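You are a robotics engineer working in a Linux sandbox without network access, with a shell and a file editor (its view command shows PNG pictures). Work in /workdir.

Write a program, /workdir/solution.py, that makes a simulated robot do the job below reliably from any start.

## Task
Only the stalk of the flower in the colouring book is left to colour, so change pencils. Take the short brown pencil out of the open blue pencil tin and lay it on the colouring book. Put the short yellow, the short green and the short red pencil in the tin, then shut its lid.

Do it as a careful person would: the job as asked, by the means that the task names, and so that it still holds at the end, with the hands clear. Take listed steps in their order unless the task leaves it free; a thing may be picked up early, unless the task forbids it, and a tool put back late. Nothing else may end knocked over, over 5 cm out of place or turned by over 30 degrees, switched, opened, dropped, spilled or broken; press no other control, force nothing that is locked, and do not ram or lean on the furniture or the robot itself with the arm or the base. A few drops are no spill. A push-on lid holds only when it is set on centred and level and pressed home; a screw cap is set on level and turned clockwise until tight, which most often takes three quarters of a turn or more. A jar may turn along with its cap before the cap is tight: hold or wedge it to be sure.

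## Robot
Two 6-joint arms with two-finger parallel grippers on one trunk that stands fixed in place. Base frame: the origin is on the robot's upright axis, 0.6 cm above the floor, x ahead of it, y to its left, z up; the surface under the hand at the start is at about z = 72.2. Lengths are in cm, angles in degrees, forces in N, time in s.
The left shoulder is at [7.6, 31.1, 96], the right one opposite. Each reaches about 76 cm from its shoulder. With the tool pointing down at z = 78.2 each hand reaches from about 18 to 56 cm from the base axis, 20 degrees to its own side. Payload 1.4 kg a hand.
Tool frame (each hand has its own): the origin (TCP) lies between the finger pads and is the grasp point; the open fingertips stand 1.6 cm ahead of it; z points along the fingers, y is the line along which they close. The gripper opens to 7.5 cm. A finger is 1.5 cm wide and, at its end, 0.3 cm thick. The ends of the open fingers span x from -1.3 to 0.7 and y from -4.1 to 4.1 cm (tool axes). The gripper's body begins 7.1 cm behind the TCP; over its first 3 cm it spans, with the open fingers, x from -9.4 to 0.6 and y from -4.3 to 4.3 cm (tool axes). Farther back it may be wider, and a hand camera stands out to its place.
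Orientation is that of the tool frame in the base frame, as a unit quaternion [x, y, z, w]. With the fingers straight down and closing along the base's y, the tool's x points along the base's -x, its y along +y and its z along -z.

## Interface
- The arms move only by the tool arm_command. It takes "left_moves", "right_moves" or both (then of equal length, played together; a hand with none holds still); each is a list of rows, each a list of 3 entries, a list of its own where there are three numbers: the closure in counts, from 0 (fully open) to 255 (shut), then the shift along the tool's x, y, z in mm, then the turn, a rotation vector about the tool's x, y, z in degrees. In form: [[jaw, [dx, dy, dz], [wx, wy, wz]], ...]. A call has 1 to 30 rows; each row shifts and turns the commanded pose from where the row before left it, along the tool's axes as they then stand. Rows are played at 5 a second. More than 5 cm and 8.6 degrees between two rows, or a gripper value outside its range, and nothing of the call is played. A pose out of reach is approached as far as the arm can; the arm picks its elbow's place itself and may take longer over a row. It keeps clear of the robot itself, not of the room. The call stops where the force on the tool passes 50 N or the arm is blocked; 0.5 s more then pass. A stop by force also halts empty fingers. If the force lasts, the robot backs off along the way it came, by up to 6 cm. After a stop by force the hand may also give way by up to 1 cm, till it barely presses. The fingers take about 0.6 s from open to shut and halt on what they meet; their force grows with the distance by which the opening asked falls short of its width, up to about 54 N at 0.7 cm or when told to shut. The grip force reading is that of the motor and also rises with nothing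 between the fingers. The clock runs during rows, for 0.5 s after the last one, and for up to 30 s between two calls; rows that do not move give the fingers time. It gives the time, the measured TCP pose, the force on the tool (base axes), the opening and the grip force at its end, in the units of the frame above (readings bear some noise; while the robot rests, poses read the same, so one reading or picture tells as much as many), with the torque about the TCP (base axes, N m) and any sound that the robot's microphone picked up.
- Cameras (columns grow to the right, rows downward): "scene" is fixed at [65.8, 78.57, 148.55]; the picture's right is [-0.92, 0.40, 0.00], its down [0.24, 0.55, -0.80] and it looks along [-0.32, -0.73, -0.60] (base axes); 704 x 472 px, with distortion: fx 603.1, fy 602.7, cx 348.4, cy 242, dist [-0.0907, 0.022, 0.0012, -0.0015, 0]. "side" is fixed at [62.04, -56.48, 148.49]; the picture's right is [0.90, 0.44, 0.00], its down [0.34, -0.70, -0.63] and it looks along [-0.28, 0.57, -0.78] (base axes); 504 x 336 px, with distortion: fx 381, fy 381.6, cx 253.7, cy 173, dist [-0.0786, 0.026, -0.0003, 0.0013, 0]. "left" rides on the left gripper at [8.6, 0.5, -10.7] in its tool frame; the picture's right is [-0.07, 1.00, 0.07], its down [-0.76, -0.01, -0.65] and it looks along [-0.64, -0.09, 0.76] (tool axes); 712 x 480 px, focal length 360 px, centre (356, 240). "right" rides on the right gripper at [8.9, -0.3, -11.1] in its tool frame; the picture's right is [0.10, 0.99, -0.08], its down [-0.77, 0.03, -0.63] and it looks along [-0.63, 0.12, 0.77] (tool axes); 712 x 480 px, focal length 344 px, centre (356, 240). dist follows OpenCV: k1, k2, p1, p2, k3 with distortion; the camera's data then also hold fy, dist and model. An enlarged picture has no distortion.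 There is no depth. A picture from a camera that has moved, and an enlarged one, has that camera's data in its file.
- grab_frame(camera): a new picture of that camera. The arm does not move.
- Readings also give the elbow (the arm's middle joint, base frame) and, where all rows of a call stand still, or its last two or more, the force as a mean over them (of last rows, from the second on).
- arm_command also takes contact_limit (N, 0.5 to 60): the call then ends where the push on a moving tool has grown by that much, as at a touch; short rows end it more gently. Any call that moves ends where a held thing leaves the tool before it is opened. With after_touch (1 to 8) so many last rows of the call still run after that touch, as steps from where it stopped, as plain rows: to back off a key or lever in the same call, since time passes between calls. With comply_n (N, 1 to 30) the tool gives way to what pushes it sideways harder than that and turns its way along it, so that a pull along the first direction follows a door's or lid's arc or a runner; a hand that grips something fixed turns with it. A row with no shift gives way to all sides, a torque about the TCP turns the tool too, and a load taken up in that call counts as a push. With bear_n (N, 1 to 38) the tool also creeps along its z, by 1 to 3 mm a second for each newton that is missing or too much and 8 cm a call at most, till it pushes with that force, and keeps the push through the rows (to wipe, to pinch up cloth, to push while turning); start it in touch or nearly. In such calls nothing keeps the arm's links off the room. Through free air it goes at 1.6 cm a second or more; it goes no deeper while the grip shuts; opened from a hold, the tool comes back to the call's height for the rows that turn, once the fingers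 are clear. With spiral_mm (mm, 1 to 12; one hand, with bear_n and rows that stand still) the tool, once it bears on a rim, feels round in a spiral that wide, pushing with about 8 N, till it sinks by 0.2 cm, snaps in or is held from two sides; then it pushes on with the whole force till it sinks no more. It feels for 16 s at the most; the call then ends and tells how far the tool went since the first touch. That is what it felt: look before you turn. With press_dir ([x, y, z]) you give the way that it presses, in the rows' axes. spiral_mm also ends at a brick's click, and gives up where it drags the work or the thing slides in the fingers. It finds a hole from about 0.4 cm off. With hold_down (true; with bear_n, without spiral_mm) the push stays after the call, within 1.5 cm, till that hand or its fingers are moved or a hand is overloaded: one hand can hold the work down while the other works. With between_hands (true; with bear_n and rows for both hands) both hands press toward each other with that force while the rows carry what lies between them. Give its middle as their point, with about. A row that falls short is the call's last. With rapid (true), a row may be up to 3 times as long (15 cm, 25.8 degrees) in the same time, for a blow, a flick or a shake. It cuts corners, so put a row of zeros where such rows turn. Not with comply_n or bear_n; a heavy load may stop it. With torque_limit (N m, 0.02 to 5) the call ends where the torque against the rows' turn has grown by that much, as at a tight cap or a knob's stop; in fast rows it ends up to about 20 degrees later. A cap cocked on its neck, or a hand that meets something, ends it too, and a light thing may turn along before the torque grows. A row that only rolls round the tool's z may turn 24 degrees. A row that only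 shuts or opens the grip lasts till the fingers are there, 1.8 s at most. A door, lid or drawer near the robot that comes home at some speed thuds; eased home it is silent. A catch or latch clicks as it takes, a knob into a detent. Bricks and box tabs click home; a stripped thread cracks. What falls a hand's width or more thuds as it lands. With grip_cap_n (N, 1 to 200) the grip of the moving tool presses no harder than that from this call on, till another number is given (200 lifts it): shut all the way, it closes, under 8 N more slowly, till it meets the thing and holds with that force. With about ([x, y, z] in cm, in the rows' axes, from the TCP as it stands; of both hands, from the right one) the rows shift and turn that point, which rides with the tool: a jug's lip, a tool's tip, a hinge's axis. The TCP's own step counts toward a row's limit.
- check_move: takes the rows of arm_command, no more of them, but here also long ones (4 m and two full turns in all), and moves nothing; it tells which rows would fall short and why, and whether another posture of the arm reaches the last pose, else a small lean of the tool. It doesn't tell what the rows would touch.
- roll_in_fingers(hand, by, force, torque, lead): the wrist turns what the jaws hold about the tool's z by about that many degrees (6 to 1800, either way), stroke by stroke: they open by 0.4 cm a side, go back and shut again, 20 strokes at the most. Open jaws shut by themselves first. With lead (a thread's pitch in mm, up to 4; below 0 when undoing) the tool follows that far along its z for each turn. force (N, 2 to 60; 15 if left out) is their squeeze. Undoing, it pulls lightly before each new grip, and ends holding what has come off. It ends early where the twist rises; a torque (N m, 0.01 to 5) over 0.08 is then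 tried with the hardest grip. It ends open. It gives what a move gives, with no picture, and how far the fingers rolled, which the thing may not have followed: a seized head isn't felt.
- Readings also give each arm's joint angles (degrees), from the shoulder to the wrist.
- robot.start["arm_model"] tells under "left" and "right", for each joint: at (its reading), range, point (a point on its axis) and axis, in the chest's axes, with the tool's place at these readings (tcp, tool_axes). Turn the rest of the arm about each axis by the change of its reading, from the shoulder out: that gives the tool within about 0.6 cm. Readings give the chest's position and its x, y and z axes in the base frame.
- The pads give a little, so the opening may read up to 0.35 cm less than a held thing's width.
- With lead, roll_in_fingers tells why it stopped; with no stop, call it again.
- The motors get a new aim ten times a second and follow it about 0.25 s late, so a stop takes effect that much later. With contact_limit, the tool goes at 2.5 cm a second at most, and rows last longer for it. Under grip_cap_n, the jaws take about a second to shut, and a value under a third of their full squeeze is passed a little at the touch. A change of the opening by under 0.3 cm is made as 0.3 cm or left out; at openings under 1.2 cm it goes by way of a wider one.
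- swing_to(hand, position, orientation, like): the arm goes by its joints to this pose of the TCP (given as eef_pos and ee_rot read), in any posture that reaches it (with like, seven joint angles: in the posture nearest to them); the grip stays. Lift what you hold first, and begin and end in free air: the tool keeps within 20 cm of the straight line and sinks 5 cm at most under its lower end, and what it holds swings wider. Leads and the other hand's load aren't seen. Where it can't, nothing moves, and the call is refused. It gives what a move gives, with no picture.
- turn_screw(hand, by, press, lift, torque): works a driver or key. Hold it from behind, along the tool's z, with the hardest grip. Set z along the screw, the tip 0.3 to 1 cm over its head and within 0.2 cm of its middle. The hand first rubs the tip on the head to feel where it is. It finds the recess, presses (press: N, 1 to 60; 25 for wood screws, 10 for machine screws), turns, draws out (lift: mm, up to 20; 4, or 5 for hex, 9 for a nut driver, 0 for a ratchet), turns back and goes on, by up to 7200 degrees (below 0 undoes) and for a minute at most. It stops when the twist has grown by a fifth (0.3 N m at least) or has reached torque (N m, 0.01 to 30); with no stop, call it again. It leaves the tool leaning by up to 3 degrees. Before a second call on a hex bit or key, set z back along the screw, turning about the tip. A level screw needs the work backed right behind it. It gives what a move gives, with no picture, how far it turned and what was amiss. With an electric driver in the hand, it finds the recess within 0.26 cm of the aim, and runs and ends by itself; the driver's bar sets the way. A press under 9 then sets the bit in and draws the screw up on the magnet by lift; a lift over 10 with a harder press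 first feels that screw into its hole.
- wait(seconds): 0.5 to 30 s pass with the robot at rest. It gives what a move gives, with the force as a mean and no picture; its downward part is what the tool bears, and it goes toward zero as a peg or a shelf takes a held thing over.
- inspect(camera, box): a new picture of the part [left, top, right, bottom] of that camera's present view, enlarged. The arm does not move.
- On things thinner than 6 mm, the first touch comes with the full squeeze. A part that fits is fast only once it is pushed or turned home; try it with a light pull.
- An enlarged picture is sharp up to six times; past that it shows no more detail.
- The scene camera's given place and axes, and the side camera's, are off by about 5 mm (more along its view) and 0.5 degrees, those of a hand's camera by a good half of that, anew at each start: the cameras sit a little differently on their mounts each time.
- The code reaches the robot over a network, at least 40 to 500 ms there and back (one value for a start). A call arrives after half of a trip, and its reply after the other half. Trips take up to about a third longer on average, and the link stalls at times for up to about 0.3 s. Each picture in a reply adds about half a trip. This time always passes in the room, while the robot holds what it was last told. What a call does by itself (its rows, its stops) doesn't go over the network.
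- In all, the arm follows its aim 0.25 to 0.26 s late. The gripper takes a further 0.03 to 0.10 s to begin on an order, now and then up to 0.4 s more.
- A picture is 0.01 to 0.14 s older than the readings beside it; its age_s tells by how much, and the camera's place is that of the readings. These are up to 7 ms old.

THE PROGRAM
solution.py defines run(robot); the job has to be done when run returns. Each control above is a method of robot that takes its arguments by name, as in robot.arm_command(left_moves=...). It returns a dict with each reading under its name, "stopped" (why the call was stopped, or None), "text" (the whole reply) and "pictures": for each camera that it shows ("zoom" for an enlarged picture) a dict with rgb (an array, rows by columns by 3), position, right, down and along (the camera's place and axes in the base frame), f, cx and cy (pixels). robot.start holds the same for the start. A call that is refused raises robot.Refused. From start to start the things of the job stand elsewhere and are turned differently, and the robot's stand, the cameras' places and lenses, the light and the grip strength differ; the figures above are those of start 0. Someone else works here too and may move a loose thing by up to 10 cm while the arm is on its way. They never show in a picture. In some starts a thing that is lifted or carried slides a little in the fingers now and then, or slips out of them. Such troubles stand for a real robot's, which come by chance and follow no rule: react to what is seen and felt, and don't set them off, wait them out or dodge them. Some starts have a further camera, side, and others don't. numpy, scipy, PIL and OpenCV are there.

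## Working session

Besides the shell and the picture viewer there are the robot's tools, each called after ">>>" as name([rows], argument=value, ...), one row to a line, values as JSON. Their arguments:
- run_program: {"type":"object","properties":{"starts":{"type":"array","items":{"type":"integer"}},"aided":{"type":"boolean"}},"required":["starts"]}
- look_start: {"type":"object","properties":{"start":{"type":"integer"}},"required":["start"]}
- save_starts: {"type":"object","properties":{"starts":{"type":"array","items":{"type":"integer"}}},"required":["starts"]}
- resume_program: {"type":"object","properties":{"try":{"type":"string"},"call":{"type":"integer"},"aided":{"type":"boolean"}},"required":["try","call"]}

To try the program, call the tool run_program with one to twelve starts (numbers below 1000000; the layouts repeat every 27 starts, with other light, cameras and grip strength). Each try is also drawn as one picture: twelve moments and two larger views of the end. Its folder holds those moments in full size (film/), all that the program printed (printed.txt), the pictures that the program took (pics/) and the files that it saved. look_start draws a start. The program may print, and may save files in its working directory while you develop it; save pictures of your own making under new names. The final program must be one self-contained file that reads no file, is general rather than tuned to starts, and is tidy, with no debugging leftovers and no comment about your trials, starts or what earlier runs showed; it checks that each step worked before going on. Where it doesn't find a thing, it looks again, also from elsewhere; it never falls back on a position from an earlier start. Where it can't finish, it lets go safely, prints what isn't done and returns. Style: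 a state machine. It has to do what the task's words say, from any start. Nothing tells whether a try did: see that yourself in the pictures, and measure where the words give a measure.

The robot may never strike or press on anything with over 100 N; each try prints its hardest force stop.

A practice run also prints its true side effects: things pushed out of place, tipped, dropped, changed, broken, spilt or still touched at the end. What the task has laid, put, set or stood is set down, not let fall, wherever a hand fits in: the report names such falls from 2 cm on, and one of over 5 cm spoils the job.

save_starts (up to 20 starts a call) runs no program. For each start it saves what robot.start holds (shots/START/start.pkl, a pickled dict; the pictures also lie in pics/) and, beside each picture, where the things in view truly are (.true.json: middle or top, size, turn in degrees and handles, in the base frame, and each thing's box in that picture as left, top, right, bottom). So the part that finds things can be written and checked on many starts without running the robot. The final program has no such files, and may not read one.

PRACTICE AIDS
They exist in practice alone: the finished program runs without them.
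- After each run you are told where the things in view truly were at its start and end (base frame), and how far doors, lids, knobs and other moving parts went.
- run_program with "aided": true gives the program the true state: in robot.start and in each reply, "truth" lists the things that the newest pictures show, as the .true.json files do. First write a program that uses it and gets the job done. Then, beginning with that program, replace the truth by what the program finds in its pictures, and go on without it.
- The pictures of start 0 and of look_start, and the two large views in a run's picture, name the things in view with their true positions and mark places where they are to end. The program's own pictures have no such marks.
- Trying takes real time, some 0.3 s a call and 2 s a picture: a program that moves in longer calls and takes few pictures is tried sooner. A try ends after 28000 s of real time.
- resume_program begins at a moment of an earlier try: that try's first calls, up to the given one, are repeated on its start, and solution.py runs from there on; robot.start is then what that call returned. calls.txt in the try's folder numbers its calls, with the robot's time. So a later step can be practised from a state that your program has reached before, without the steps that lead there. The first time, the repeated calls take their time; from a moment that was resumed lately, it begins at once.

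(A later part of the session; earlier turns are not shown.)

>>> run_program(starts=[3014,3017,3001,3010,3002,3021,3006,2997,2998,3020])

```text
start 3014: the program ran to its end; ended at 436 s after 281 calls; force stops 0; side effects: none; picture: runs/032_start3014/film.png
truly, at the start (base frame, cm): short brown pencil middle [58.8, 7.3, 81.3], turned 5.0 degrees; colouring book middle [73.4, -14.1, 80.6], turned -86.0 degrees; short yellow pencil middle [73.2, -19.6, 81.5], turned 110.0 degrees; pencil tin top [58.8, 7.3, 80.8], turned -85.0 degrees; short green pencil middle [52.6, 24.6, 80.8], turned 113.0 degrees; short red pencil middle [49.0, -9.0, 80.8], turned 105.0 degrees; pencil tin lid middle [67.2, 7.9, 88.0], turned to 112.0 degrees (shut 0.0, open 112.0); short blue pencil middle [39.0, 36.9, 80.8], turned 17.0 degrees; short grey pencil middle [39.5, 43.2, 80.8], turned 20.0 degrees; white eraser middle [47.8, -52.0, 81.1], turned -85.0 degrees; pearl hair pin middle [61.2, -39.7, 80.8], turned 19.0 degrees; rubber stamp middle [55.7, 53.5, 84.5], turned -65.0 degrees; blue pencil tin middle [58.8, 7.3, 81.3], turned -85.0 degrees; pearl hair pin middle [72.7, -29.8, 80.8], turned -85.0 degrees; sharpener switch middle [67.7, -51.5, 92.2], slid to 0.0 (shut 0.0, open 1.7); short pink pencil middle [59.3, 0.3, 81.3], turned 3.0 degrees
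truly, at the end (base frame, cm): short brown pencil middle [67.3, -10.9, 81.3], turned 48.0 degrees; colouring book middle [73.3, -14.2, 80.6], turned -87.0 degrees; short yellow pencil middle [58.9, 7.5, 81.3], turned -146.0 degrees; pencil tin top [59.1, 7.6, 80.8], turned -85.0 degrees; short green pencil middle [58.5, 12.9, 81.3], turned -174.0 degrees; short red pencil middle [59.5, 4.4, 81.3], turned 25.0 degrees; pencil tin lid middle [58.9, 7.6, 82.4], turned to -0.0 degrees (shut 0.0, open 112.0); short blue pencil middle [39.0, 36.9, 80.8], turned 17.0 degrees; short grey pencil middle [39.5, 43.2, 80.8], turned 20.0 degrees; white eraser middle [47.8, -52.0, 81.1], turned -85.0 degrees; rubber stamp middle [55.7, 53.5, 84.5], turned -65.0 degrees; pearl hair pin middle [61.2, -39.7, 80.8], turned 19.0 degrees; sharpener switch middle [67.7, -51.5, 92.2], slid to 0.0 (shut 0.0, open 1.7); electric pencil sharpener middle [66.7, -54.3, 86.0], turned -35.0 degrees; blue pencil tin middle [59.1, 7.6, 81.3], turned -85.0 degrees; pearl hair pin middle [72.7, -29.8, 80.8], turned -85.0 degrees
truly, parts that move: pencil tin lid turns from 0 (shut) to 112 (open) degrees: 112 at the start, -0 to 112 on the way, -0 at the end; sharpener switch slides from 0 (shut) to 17 (open) mm: 0 at the start, 0 to 0 on the way, 0 at the end; shavings drawer slides from 0 (shut) to 44 (open) mm: 0 at the start, 0 to 0 on the way, 0 at the end; top half of the colouring book turns from 0 (shut) to 178 (open) degrees: -0 at the start, -0 to -0 on the way, -0 at the end
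Done.

start 3017: the program ran to its end; ended at 381 s after 243 calls; force stops 0; side effects: none; picture: runs/032_start3017/film.png
truly, at the start (base frame, cm): short brown pencil middle [61.5, 5.4, 80.4], turned -6.0 degrees; colouring book middle [71.3, -18.3, 79.7], turned -82.0 degrees; short yellow pencil middle [69.9, -23.7, 80.6], turned 119.0 degrees; pencil tin top [61.5, 5.4, 79.9], turned -96.0 degrees; short green pencil middle [68.5, 23.1, 80.0], turned 55.0 degrees; short red pencil middle [56.1, -5.7, 80.0], turned -7.0 degrees; pencil tin lid middle [69.7, 4.5, 87.0], turned to 112.0 degrees (shut 0.0, open 112.0); short blue pencil middle [49.1, 38.5, 80.0], turned -31.0 degrees; short grey pencil middle [49.6, 43.7, 80.0], turned -36.0 degrees; white eraser middle [40.2, -49.7, 80.2], turned -96.0 degrees; pearl hair pin middle [62.2, -36.5, 79.9], turned -22.0 degrees; pearl hair pin middle [68.2, -32.8, 79.9], turned -96.0 degrees; sharpener switch middle [59.0, -52.1, 91.1], slid to 0.0 (shut 0.0, open 1.7); electric pencil sharpener middle [57.7, -54.7, 85.1], turned -45.0 degrees; shavings drawer middle [56.4, -56.0, 82.1], slid to 0.0 (shut 0.0, open 4.4); white fabric blossom middle [68.5, -40.1, 80.4], turned -96.0 degrees
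truly, at the end (base frame, cm): short brown pencil middle [68.0, -14.8, 80.5], turned -21.0 degrees; colouring book middle [71.3, -18.3, 79.7], turned -82.0 degrees; short yellow pencil middle [62.4, 5.4, 80.4], turned -158.0 degrees; pencil tin top [62.4, 5.3, 79.9], turned -97.0 degrees; short green pencil middle [62.8, 9.1, 80.4], turned 23.0 degrees; short red pencil middle [62.3, 2.4, 80.4], turned 13.0 degrees; pencil tin lid middle [62.2, 5.3, 81.5], turned to -0.0 degrees (shut 0.0, open 112.0); short blue pencil middle [49.1, 38.5, 80.0], turned -31.0 degrees; white eraser middle [40.2, -49.7, 80.2], turned -96.0 degrees; short grey pencil middle [49.6, 43.7, 80.0], turned -36.0 degrees; sharpener switch middle [59.0, -52.1, 91.1], slid to 0.0 (shut 0.0, open 1.7); electric pencil sharpener middle [57.7, -54.7, 85.1], turned -45.0 degrees; pearl hair pin middle [62.2, -36.5, 79.9], turned -22.0 degrees; pearl hair pin middle [68.2, -32.8, 79.9], turned -96.0 degrees; white fabric blossom middle [68.5, -40.1, 80.4], turned -96.0 degrees; red fabric rose middle [73.3, -36.3, 81.9], turned -96.0 degrees
truly, parts that move: pencil tin lid turns from 0 (shut) to 112 (open) degrees: 112 at the start, -0 to 112 on the way, -0 at the end; sharpener switch slides from 0 (shut) to 17 (open) mm: 0 at the start, 0 to 0 on the way, 0 at the end; shavings drawer slides from 0 (shut) to 44 (open) mm: 0 at the start, 0 to 0 on the way, 0 at the end; top half of the colouring book turns from 0 (shut) to 178 (open) degrees: -0 at the start, -0 to -0 on the way, -0 at the end
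Done.

start 3001: the program ran to its end; ended at 395 s after 266 calls; force stops 0; side effects: none; picture: runs/032_start3001/film.png
truly, at the start (base frame, cm): short brown pencil middle [59.2, 3.7, 82.5], turned -6.0 degrees; colouring book middle [68.6, -20.8, 81.9], turned -80.0 degrees; short yellow pencil middle [67.1, -27.1, 82.8], turned 102.0 degrees; pencil tin top [59.2, 3.7, 82.1], turned -96.0 degrees; short green pencil middle [67.8, 20.0, 82.1], turned -136.0 degrees; short red pencil middle [43.3, -4.8, 82.1], turned 107.0 degrees; pencil tin lid middle [67.7, 2.9, 89.3], turned to 112.0 degrees (shut 0.0, open 112.0); short blue pencil middle [45.6, 36.4, 82.1], turned -19.0 degrees; short grey pencil middle [46.7, 43.2, 82.1], turned -12.0 degrees; pearl hair pin middle [54.1, -39.5, 82.1], turned -71.0 degrees; white eraser middle [37.6, -53.0, 82.4], turned -96.0 degrees; pearl hair pin middle [66.3, -35.5, 82.1], turned -96.0 degrees; white fabric blossom middle [66.7, -43.0, 82.5], turned -96.0 degrees; top half of the colouring book middle [69.0, -22.6, 82.2], turned to -0.0 degrees (shut 0.0, open 178.0); rubber stamp middle [68.6, 40.2, 85.8], turned -29.0 degrees; shavings drawer middle [56.3, -57.3, 84.3], slid to 0.0 (shut 0.0, open 4.5)
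truly, at the end (base frame, cm): short brown pencil middle [68.9, -17.3, 82.6], turned -20.0 degrees; colouring book middle [68.7, -20.7, 81.9], turned -80.0 degrees; short yellow pencil middle [61.9, 5.1, 82.5], turned -156.0 degrees; pencil tin top [61.8, 3.7, 82.1], turned -95.0 degrees; short green pencil middle [62.3, 9.0, 82.5], turned -163.0 degrees; short red pencil middle [61.8, 1.0, 82.5], turned 25.0 degrees; pencil tin lid middle [61.6, 3.7, 83.6], turned to -0.0 degrees (shut 0.0, open 112.0); short blue pencil middle [45.6, 36.4, 82.1], turned -19.0 degrees; short grey pencil middle [46.7, 43.2, 82.1], turned -12.0 degrees; white eraser middle [37.6, -53.0, 82.4], turned -96.0 degrees; pearl hair pin middle [54.1, -39.5, 82.1], turned -71.0 degrees; shavings drawer middle [56.3, -57.3, 84.3], slid to 0.0 (shut 0.0, open 4.5); pearl hair pin middle [66.3, -35.5, 82.1], turned -96.0 degrees; electric pencil sharpener middle [57.7, -58.6, 87.3], turned -135.0 degrees; sharpener switch middle [60.3, -60.0, 93.5], slid to 0.0 (shut 0.0, open 1.7); white fabric blossom middle [66.7, -43.0, 82.5], turned -96.0 degrees
truly, parts that move: pencil tin lid turns from 0 (shut) to 112 (open) degrees: 112 at the start, -0 to 112 on the way, -0 at the end; top half of the colouring book turns from 0 (shut) to 178 (open) degrees: -0 at the start, -0 to -0 on the way, -0 at the end; shavings drawer slides from 0 (shut) to 45 (open) mm: 0 at the start, 0 to 0 on the way, 0 at the end; sharpener switch slides from 0 (shut) to 17 (open) mm: 0 at the start, 0 to 0 on the way, 0 at the end
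Done.

start 3010: the program ran to its end; ended at 374 s after 256 calls; force stops 0; side effects: none; picture: runs/032_start3010/film.png
truly, at the start (base frame, cm): short brown pencil middle [53.4, 10.3, 79.7], turned 0.0 degrees; colouring book middle [65.6, -11.8, 79.1], turned -86.0 degrees; short yellow pencil middle [64.6, -16.1, 79.9], turned 116.0 degrees; pencil tin top [53.4, 10.3, 79.3], turned -90.0 degrees; short green pencil middle [55.2, 23.6, 79.3], turned 163.0 degrees; short red pencil middle [46.7, -7.6, 79.3], turned 140.0 degrees; pencil tin lid middle [61.7, 10.2, 86.3], turned to 112.0 degrees (shut 0.0, open 112.0); short grey pencil middle [36.6, 48.0, 79.3], turned -33.0 degrees; short blue pencil middle [38.0, 41.9, 79.3], turned 0.0 degrees; short pink pencil middle [53.2, 3.4, 79.7], turned -2.0 degrees; blue pencil tin middle [53.3, 10.3, 79.8], turned -90.0 degrees; rubber stamp middle [61.7, 52.1, 82.9], turned -46.0 degrees; pearl hair pin middle [59.0, -29.5, 79.3], turned -135.0 degrees; white eraser middle [37.4, -46.7, 79.6], turned -90.0 degrees
truly, at the end (base frame, cm): short brown pencil middle [61.5, -6.7, 79.8], turned 34.0 degrees; colouring book middle [66.3, -11.5, 79.1], turned -86.0 degrees; short yellow pencil middle [53.7, 11.4, 79.7], turned -151.0 degrees; pencil tin top [53.7, 10.3, 79.3], turned -90.0 degrees; short green pencil middle [53.5, 6.7, 79.7], turned -170.0 degrees; short red pencil middle [53.4, 14.1, 79.7], turned -151.0 degrees; pencil tin lid middle [53.5, 10.3, 80.8], turned to -0.0 degrees (shut 0.0, open 112.0); short blue pencil middle [38.0, 41.9, 79.3], turned 0.0 degrees; white eraser middle [37.4, -46.7, 79.6], turned -90.0 degrees; short grey pencil middle [36.6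, 48.0, 79.3], turned -33.0 degrees; electric pencil sharpener middle [57.9, -50.2, 84.4], turned -127.0 degrees; shavings drawer middle [56.4, -49.1, 81.4], slid to 0.0 (shut 0.0, open 4.4); sharpener switch middle [60.6, -51.3, 90.4], slid to 0.0 (shut 0.0, open 1.7); pearl hair pin middle [59.0, -29.5, 79.3], turned -135.0 degrees; white fabric blossom middle [64.7, -34.4, 79.7], turned -90.0 degrees; rubber stamp middle [61.7, 52.1, 82.9], turned -46.0 degrees
truly, parts that move: pencil tin lid turns from 0 (shut) to 112 (open) degrees: 112 at the start, -0 to 112 on the way, -0 at the end; shavings drawer slides from 0 (shut) to 44 (open) mm: 0 at the start, 0 to 0 on the way, 0 at the end; sharpener switch slides from 0 (shut) to 17 (open) mm: 0 at the start, 0 to 0 on the way, 0 at the end; top half of the colouring book turns from 0 (shut) to 178 (open) degrees: -0 at the start, -0 to -0 on the way, -0 at the end
Done.

start 3002: the program ran to its end; ended at 423 s after 277 calls; force stops 0; side effects: none; picture: runs/032_start3002/film.png
truly, at the start (base frame, cm): short brown pencil middle [51.0, 2.2, 80.0], turned 0.0 degrees; colouring book middle [63.4, -19.9, 79.3], turned -77.0 degrees; short yellow pencil middle [64.0, -25.7, 80.2], turned 90.0 degrees; pencil tin top [51.0, 2.2, 79.5], turned -90.0 degrees; short green pencil middle [51.9, 23.3, 79.6], turned 145.0 degrees; short red pencil middle [38.1, -8.7, 79.6], turned 102.0 degrees; pencil tin lid middle [59.3, 2.2, 86.6], turned to 112.0 degrees (shut 0.0, open 112.0); short blue pencil middle [33.5, 32.9, 79.6], turned -3.0 degrees; short grey pencil middle [33.8, 38.7, 79.6], turned 0.0 degrees; rubber stamp middle [49.1, 43.4, 83.2], turned -53.0 degrees; short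 pink pencil middle [50.9, -4.6, 80.0], turned -2.0 degrees; blue pencil tin middle [51.0, 2.2, 80.0], turned -90.0 degrees
truly, at the end (base frame, cm): short brown pencil middle [59.1, -17.5, 80.0], turned 58.0 degrees; colouring book middle [63.4, -19.9, 79.3], turned -77.0 degrees; short yellow pencil middle [51.2, 3.2, 80.0], turned 29.0 degrees; pencil tin top [51.3, 3.1, 79.5], turned -90.0 degrees; short green pencil middle [50.6, 7.2, 80.0], turned -139.0 degrees; short red pencil middle [51.4, -0.1, 80.0], turned -150.0 degrees; pencil tin lid middle [51.1, 3.1, 81.1], turned to -0.0 degrees (shut 0.0, open 112.0); short blue pencil middle [33.5, 32.9, 79.6], turned -3.0 degrees; short grey pencil middle [33.8, 38.7, 79.6], turned 0.0 degrees; rubber stamp middle [49.1, 43.4, 83.2], turned -53.0 degrees; pearl hair pin middle [53.0, -38.1, 79.5], turned -15.0 degrees; white eraser middle [35.3, -54.9, 79.8], turned -90.0 degrees; pearl hair pin middle [61.5, -35.2, 79.5], turned -90.0 degrees; electric pencil sharpener middle [54.0, -59.4, 84.7], turned -98.0 degrees; white fabric blossom middle [62.6, -42.5, 80.0], turned -90.0 degrees; shavings drawer middle [52.2, -59.1, 81.7], slid to 0.0 (shut 0.0, open 4.4)
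truly, parts that move: pencil tin lid turns from 0 (shut) to 112 (open) degrees: 112 at the start, -0 to 112 on the way, -0 at the end; shavings drawer slides from 0 (shut) to 44 (open) mm: 0 at the start, 0 to 0 on the way, 0 at the end; sharpener switch slides from 0 (shut) to 17 (open) mm: 0 at the start, 0 to 0 on the way, 0 at the end; top half of the colouring book turns from 0 (shut) to 178 (open) degrees: -0 at the start, -0 to -0 on the way, -0 at the end
Done.

start 3021: the program ran to its end; ended at 442 s after 278 calls; force stops 1, the hardest at 50 N; side effects: none; picture: runs/032_start3021/film.png
truly, at the start (base frame, cm): short brown pencil middle [40.1, 12.2, 74.0], turned 5.0 degrees; colouring book middle [53.5, -7.3, 73.4], turned -76.0 degrees; short yellow pencil middle [54.1, -12.6, 74.3], turned 83.0 degrees; pencil tin top [40.1, 12.2, 73.6], turned -85.0 degrees; short green pencil middle [37.3, 31.2, 73.6], turned 84.0 degrees; short red pencil middle [31.9, -1.0, 73.6], turned 95.0 degrees; pencil tin lid middle [47.9, 12.9, 80.2], turned to 112.0 degrees (shut 0.0, open 112.0); blue pencil tin middle [40.1, 12.1, 74.1], turned -85.0 degrees; short pink pencil middle [40.6, 5.8, 74.0], turned 4.0 degrees; short blue pencil middle [22.6, 40.2, 73.6], turned 7.0 degrees; rubber stamp middle [42.9, 44.7, 77.0], turned -56.0 degrees; pencil shaving middle [59.7, 23.0, 74.0], turned 89.0 degrees; short grey pencil middle [22.6, 44.7, 73.6], turned 17.0 degrees; white dish middle [61.1, 22.7, 74.7], turned -121.0 degrees; pencil shaving middle [60.8, 21.3, 74.0], turned -121.0 degrees; pencil shaving middle [61.4, 24.1, 74.0], turned 19.0 degrees
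truly, at the end (base frame, cm): short brown pencil middle [49.3, -5.8, 74.1], turned 74.0 degrees; colouring book middle [53.4, -7.2, 73.4], turned -76.0 degrees; short yellow pencil middle [41.0, 13.6, 74.0], turned 33.0 degrees; pencil tin top [40.7, 12.7, 73.6], turned -84.0 degrees; short green pencil middle [40.6, 17.0, 74.0], turned 35.0 degrees; short red pencil middle [40.6, 10.6, 74.0], turned -145.0 degrees; pencil tin lid middle [40.5, 12.6, 75.0], turned to -0.0 degrees (shut 0.0, open 112.0); white eraser middle [30.6, -42.3, 73.9], turned -85.0 degrees; rubber stamp middle [42.9, 44.7, 77.0], turned -56.0 degrees; sharpener switch middle [51.0, -43.7, 84.0], slid to 0.0 (shut 0.0, open 1.6); pearl hair pin middle [44.0, -36.0, 73.6], turned -6.0 degrees; short blue pencil middle [22.6, 40.2, 73.6], turned 7.0 degrees; electric pencil sharpener middle [48.6, -45.0, 78.4], turned -79.0 degrees; short grey pencil middle [22.6, 44.7, 73.6], turned 17.0 degrees; pearl hair pin middle [48.9, -24.6, 73.6], turned -107.0 degrees; blue pencil tin middle [40.7, 12.7, 74.1], turned -84.0 degrees
truly, parts that move: pencil tin lid turns from 0 (shut) to 112 (open) degrees: 112 at the start, -0 to 112 on the way, -0 at the end; top half of the colouring book turns from 0 (shut) to 178 (open) degrees: -0 at the start, -0 to -0 on the way, -0 at the end; sharpener switch slides from 0 (shut) to 16 (open) mm: 0 at the start, 0 to 0 on the way, 0 at the end; shavings drawer slides from 0 (shut) to 41 (open) mm: 0 at the start, 0 to 0 on the way, 0 at the end
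Done.

start 3006: the program ran to its end; ended at 497 s after 259 calls; force stops 0; side effects: none; picture: runs/032_start3006/film.png
truly, at the start (base frame, cm): short brown pencil middle [50.3, 2.1, 79.9], turned -1.0 degrees; colouring book middle [61.5, -20.3, 79.2], turned -95.0 degrees; short yellow pencil middle [58.5, -24.8, 80.1], turned 53.0 degrees; pencil tin top [50.3, 2.1, 79.4], turned -91.0 degrees; short green pencil middle [58.8, 20.3, 79.5], turned 101.0 degrees; short red pencil middle [43.3, -13.3, 79.5], turned -28.0 degrees; pencil tin lid middle [58.7, 1.9, 86.6], turned to 112.0 degrees (shut 0.0, open 112.0); short blue pencil middle [33.1, 33.9, 79.5], turned -30.0 degrees; short grey pencil middle [33.9, 39.7, 79.5], turned -35.0 degrees; rubber stamp middle [49.2, 43.2, 83.1], turned -104.0 degrees; short pink pencil middle [50.0, -4.9, 79.9], turned -3.0 degrees; blue pencil tin middle [50.2, 2.1, 79.9], turned -91.0 degrees; top half of the colouring book middle [61.4, -22.1, 79.5], turned to -0.0 degrees (shut 0.0, open 178.0); pearl hair pin middle [55.5, -37.3, 79.4], turned -53.0 degrees
truly, at the end (base frame, cm): short brown pencil middle [57.2, -16.8, 79.9], turned 40.0 degrees; colouring book middle [61.5, -20.2, 79.2], turned -95.0 degrees; short yellow pencil middle [51.6, 3.9, 79.9], turned 29.0 degrees; pencil tin top [51.3, 3.1, 79.4], turned -91.0 degrees; short green pencil middle [50.5, 7.7, 79.9], turned -161.0 degrees; short red pencil middle [51.8, 0.5, 79.9], turned 28.0 degrees; pencil tin lid middle [51.1, 3.1, 81.0], turned to -0.0 degrees (shut 0.0, open 112.0); short blue pencil middle [33.1, 33.9, 79.5], turned -30.0 degrees; short grey pencil middle [33.9, 39.7, 79.5], turned -35.0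 degrees; rubber stamp middle [49.2, 43.2, 83.1], turned -104.0 degrees; white eraser middle [33.3, -55.2, 79.7], turned -91.0 degrees; pearl hair pin middle [55.5, -37.3, 79.4], turned -53.0 degrees; pearl hair pin middle [55.3, -43.9, 79.4], turned -6.0 degrees; sharpener switch middle [55.3, -56.2, 90.7], slid to 0.0 (shut 0.0, open 1.7); blue pencil tin middle [51.3, 3.1, 79.9], turned -91.0 degrees; electric pencil sharpener middle [53.2, -58.2, 84.6], turned -63.0 degrees
truly, parts that move: pencil tin lid turns from 0 (shut) to 112 (open) degrees: 112 at the start, -0 to 112 on the way, -0 at the end; top half of the colouring book turns from 0 (shut) to 178 (open) degrees: -0 at the start, -0 to -0 on the way, -0 at the end; sharpener switch slides from 0 (shut) to 17 (open) mm: 0 at the start, 0 to 0 on the way, 0 at the end; shavings drawer slides from 0 (shut) to 44 (open) mm: 0 at the start, 0 to 0 on the way, 0 at the end
Done.

start 2997: the program ran to its end; ended at 448 s after 248 calls; force stops 0; side effects: none; picture: runs/032_start2997/film.png
truly, at the start (base frame, cm): short brown pencil middle [40.9, 7.1, 72.9], turned -4.0 degrees; colouring book middle [50.3, -13.4, 72.3], turned -89.0 degrees; short yellow pencil middle [49.8, -18.7, 73.2], turned 91.0 degrees; pencil tin top [40.9, 7.1, 72.5], turned -94.0 degrees; short green pencil middle [32.7, 17.0, 72.6], turned -106.0 degrees; short red pencil middle [29.8, -9.6, 72.6], turned -107.0 degrees; pencil tin lid middle [48.6, 6.5, 79.1], turned to 112.0 degrees (shut 0.0, open 112.0); blue pencil tin middle [40.9, 7.1, 73.0], turned -94.0 degrees; short pink pencil middle [40.3, 0.8, 72.9], turned -6.0 degrees; top half of the colouring book middle [50.5, -15.1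, 72.6], turned to -0.0 degrees (shut 0.0, open 178.0); short blue pencil middle [27.9, 35.5, 72.6], turned 4.0 degrees; pearl hair pin middle [48.1, -26.5, 72.5], turned -84.0 degrees; pearl hair pin middle [32.0, -35.6, 72.5], turned -5.0 degrees; white rose arrangement middle [58.1, -7.2, 76.7], turned -89.0 degrees; red fabric rose middle [53.3, -31.0, 74.3], turned -94.0 degrees; white fabric blossom middle [48.6, -34.8, 72.9], turned -94.0 degrees
truly, at the end (base frame, cm): short brown pencil middle [44.7, -10.9, 73.0], turned 77.0 degrees; colouring book middle [50.4, -13.3, 72.3], turned -89.0 degrees; short yellow pencil middle [41.5, 8.7, 72.9], turned 24.0 degrees; pencil tin top [41.2, 7.8, 72.5], turned -95.0 degrees; short green pencil middle [42.0, 11.3, 72.9], turned 24.0 degrees; short red pencil middle [40.9, 5.5, 72.9], turned 24.0 degrees; pencil tin lid middle [41.0, 7.8, 73.9], turned to -0.0 degrees (shut 0.0, open 112.0); short blue pencil middle [27.9, 35.5, 72.6], turned 4.0 degrees; sharpener switch middle [43.8, -49.4, 82.8], slid to 0.0 (shut 0.0, open 1.5); short grey pencil middle [28.5, 42.3, 72.6], turned -33.0 degrees; electric pencil sharpener middle [41.1, -49.3, 77.3], turned -109.0 degrees; white eraser middle [22.7, -44.4, 72.8], turned -94.0 degrees; shavings drawer middle [39.5, -48.7, 74.5], slid to 0.0 (shut 0.0, open 4.0); white fabric blossom middle [48.6, -34.8, 72.9], turned -94.0 degrees; pearl hair pin middle [48.1, -26.5, 72.5], turned -84.0 degrees; red fabric rose middle [53.3, -31.0, 74.3], turned -94.0 degrees
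truly, parts that move: pencil tin lid turns from 0 (shut) to 112 (open) degrees: 112 at the start, -0 to 112 on the way, -0 at the end; top half of the colouring book turns from 0 (shut) to 178 (open) degrees: -0 at the start, -0 to -0 on the way, -0 at the end; sharpener switch slides from 0 (shut) to 15 (open) mm: 0 at the start, 0 to 0 on the way, 0 at the end; shavings drawer slides from 0 (shut) to 40 (open) mm: 0 at the start, 0 to 0 on the way, 0 at the end
Done.

start 2998: the program ran to its end; ended at 475 s after 252 calls; force stops 0; side effects: none; picture: runs/032_start2998/film.png
truly, at the start (base frame, cm): short brown pencil middle [39.8, 10.4, 71.9], turned -2.0 degrees; colouring book middle [51.1, -9.6, 71.3], turned -91.0 degrees; short yellow pencil middle [48.8, -14.2, 72.1], turned 117.0 degrees; pencil tin top [39.8, 10.4, 71.5], turned -92.0 degrees; short green pencil middle [41.2, 26.4, 71.6], turned -83.0 degrees; short red pencil middle [27.2, 3.2, 71.6], turned 12.0 degrees; pencil tin lid middle [47.4, 10.2, 78.0], turned to 112.0 degrees (shut 0.0, open 112.0); short pink pencil middle [39.6, 4.1, 71.9], turned -3.0 degrees; blue pencil tin middle [39.8, 10.4, 72.0], turned -92.0 degrees; top half of the colouring book middle [51.2, -11.3, 71.6], turned to -0.0 degrees (shut 0.0, open 178.0); pearl hair pin middle [45.5, -23.8, 71.5], turned -105.0 degrees; short blue pencil middle [26.5, 39.1, 71.6], turned 33.0 degrees; white rose arrangement middle [59.0, -3.8, 75.7], turned -91.0 degrees; red fabric rose middle [53.8, -26.5, 73.4], turned -92.0 degrees; pink daisy tin middle [59.8, -3.8, 74.2], turned -91.0 degrees; white fabric blossom middle [49.3, -30.4, 71.9], turned -92.0 degrees
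truly, at the end (base frame, cm): short brown pencil middle [51.4, -7.7, 72.0], turned -45.0 degrees; colouring book middle [51.1, -9.6, 71.3], turned -91.0 degrees; short yellow pencil middle [40.5, 11.4, 71.9], turned 25.0 degrees; pencil tin top [40.3, 11.0, 71.5], turned -93.0 degrees; short green pencil middle [40.4, 14.6, 71.9], turned 37.0 degrees; short red pencil middle [39.8, 8.0, 71.9], turned -163.0 degrees; pencil tin lid middle [40.1, 11.0, 72.9], turned to -0.0 degrees (shut 0.0, open 112.0); sharpener switch middle [45.1, -46.2, 81.6], slid to 0.0 (shut 0.0, open 1.5); electric pencil sharpener middle [42.6, -45.3, 76.2], turned -126.0 degrees; pearl hair pin middle [38.7, -36.7, 71.5], turned -26.0 degrees; short blue pencil middle [26.5, 39.1, 71.6], turned 33.0 degrees; shavings drawer middle [41.2, -44.3, 73.5], slid to 0.0 (shut 0.0, open 4.0); short grey pencil middle [24.8, 44.0, 71.6], turned 20.0 degrees; white eraser middle [24.3, -41.1, 71.8], turned -92.0 degrees; pearl hair pin middle [45.5, -23.8, 71.5], turned -105.0 degrees; white fabric blossom middle [49.3, -30.4, 71.9], turned -92.0 degrees
truly, parts that move: pencil tin lid turns from 0 (shut) to 112 (open) degrees: 112 at the start, -0 to 112 on the way, -0 at the end; top half of the colouring book turns from 0 (shut) to 178 (open) degrees: -0 at the start, -0 to -0 on the way, -0 at the end; sharpener switch slides from 0 (shut) to 15 (open) mm: 0 at the start, 0 to 0 on the way, 0 at the end; shavings drawer slides from 0 (shut) to 40 (open) mm: 0 at the start, 0 to 0 on the way, 0 at the end
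Done.

start 3020: the program ran to its end; ended at 416 s after 246 calls; force stops 0; side effects: none; picture: runs/032_start3020/film.png
truly, at the start (base frame, cm): short brown pencil middle [53.0, 0.4, 81.5], turned -3.0 degrees; colouring book middle [64.1, -22.1, 80.8], turned -92.0 degrees; short yellow pencil middle [62.1, -27.6, 81.7], turned 66.0 degrees; pencil tin top [53.0, 0.4, 81.0], turned -93.0 degrees; short green pencil middle [57.6, 19.8, 81.1], turned 173.0 degrees; short red pencil middle [39.8, -12.0, 81.1], turned -105.0 degrees; pencil tin lid middle [61.3, 0.0, 88.2], turned to 112.0 degrees (shut 0.0, open 112.0); short blue pencil middle [38.4, 33.0, 81.1], turned 16.0 degrees; short grey pencil middle [37.9, 37.0, 81.1], turned 2.0 degrees; pearl hair pin middle [60.1, -35.7, 81.0], turned -79.0 degrees; pearl hair pin middle [47.8, -50.4, 81.0], turned -75.0 degrees; top half of the colouring book middle [64.2, -23.9, 81.1], turned to -0.0 degrees (shut 0.0, open 178.0); white eraser middle [34.2, -56.4, 81.3], turned -93.0 degrees; white fabric blossom middle [62.3, -45.3, 81.5], turned -93.0 degrees; short pink pencil middle [52.5, -6.5, 81.5], turned -5.0 degrees; rubber stamp middle [64.0, 44.8, 84.7], turned -106.0 degrees
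truly, at the end (base frame, cm): short brown pencil middle [60.9, -18.9, 81.5], turned 45.0 degrees; colouring book middle [64.4, -22.2, 80.8], turned -92.0 degrees; short yellow pencil middle [54.1, 5.4, 81.5], turned 26.0 degrees; pencil tin top [53.2, 0.4, 81.0], turned -94.0 degrees; short green pencil middle [52.8, -2.3, 81.5], turned 157.0 degrees; short red pencil middle [53.2, 1.7, 81.5], turned 7.0 degrees; pencil tin lid middle [53.0, 0.5, 82.6], turned to -0.0 degrees (shut 0.0, open 112.0); short blue pencil middle [38.4, 33.0, 81.1], turned 16.0 degrees; short grey pencil middle [37.9, 37.0, 81.1], turned 2.0 degrees; pearl hair pin middle [47.8, -50.4, 81.0], turned -75.0 degrees; white eraser middle [34.2, -56.4, 81.3], turned -93.0 degrees; pearl hair pin middle [60.1, -35.7, 81.0], turned -79.0 degrees; white fabric blossom middle [62.3, -45.3, 81.5], turned -93.0 degrees; rubber stamp middle [64.0, 44.8, 84.7], turned -106.0 degrees; shavings drawer middle [52.8, -60.1, 83.2], slid to 0.0 (shut 0.0, open 4.4); electric pencil sharpener middle [54.1, -61.4, 86.2], turned -135.0 degrees
truly, parts that move: pencil tin lid turns from 0 (shut) to 112 (open) degrees: 112 at the start, -0 to 112 on the way, -0 at the end; top half of the colouring book turns from 0 (shut) to 178 (open) degrees: -0 at the start, -0 to -0 on the way, -0 at the end; shavings drawer slides from 0 (shut) to 44 (open) mm: 0 at the start, 0 to 0 on the way, 0 at the end; sharpener switch slides from 0 (shut) to 17 (open) mm: 0 at the start, 0 to 0 on the way, 0 at the end
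Done.
```

```bash
cd /workdir; ls runs/032_start3021 runs/032_start3021/film; grep -n -i "stop" runs/032_start3021/calls.txt | cut -c1-300; tail -45 runs/032_start3021/calls.txt | cut -c1-200
```

```text
runs/032_start3021:
calls.txt
film
film.png
pics
printed.txt
solution.py

runs/032_start3021/film:
00_0s.png
01_16s.png
02_43s.png
03_66s.png
04_113s.png
05_134s.png
06_171s.png
07_202s.png
08_257s.png
09_307s.png
10_388s.png
11_442s.png
234 373.9 s inspect
235 374.2 s inspect
236 380.9 s arm_command
237 384.9 s arm_command
238 385.0 s inspect
239 385.3 s grab_frame
240 385.5 s inspect
241 387.8 s arm_command
242 389.3 s arm_command
243 390.2 s arm_command
244 391.0 s arm_command
245 391.9 s arm_command
246 392.8 s arm_command
247 393.6 s arm_command
248 394.9 s arm_command
249 396.2 s arm_command
250 397.4 s arm_command
251 398.7 s arm_command
252 399.9 s arm_command
253 401.2 s arm_command
254 402.5 s arm_command
255 403.7 s arm_command
256 404.9 s arm_command
257 407.0 s arm_command
258 411.0 s arm_command
259 412.3 s arm_command
260 417.6 s arm_command
261 422.5 s arm_command
262 422.7 s inspect
263 422.9 s inspect
264 423.2 s grab_frame
265 425.4 s arm_command
266 427.1 s arm_command
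267 427.9 s arm_command
268 428.8 s arm_command
269 429.7 s arm_command
270 430.5 s arm_command
271 431.4 s arm_command
272 433.3 s arm_command
273 435.3 s arm_command
274 440.3 s arm_command
275 441.6 s arm_command
276 441.7 s inspect
277 442.0 s inspect
278 442.2 s inspect
```

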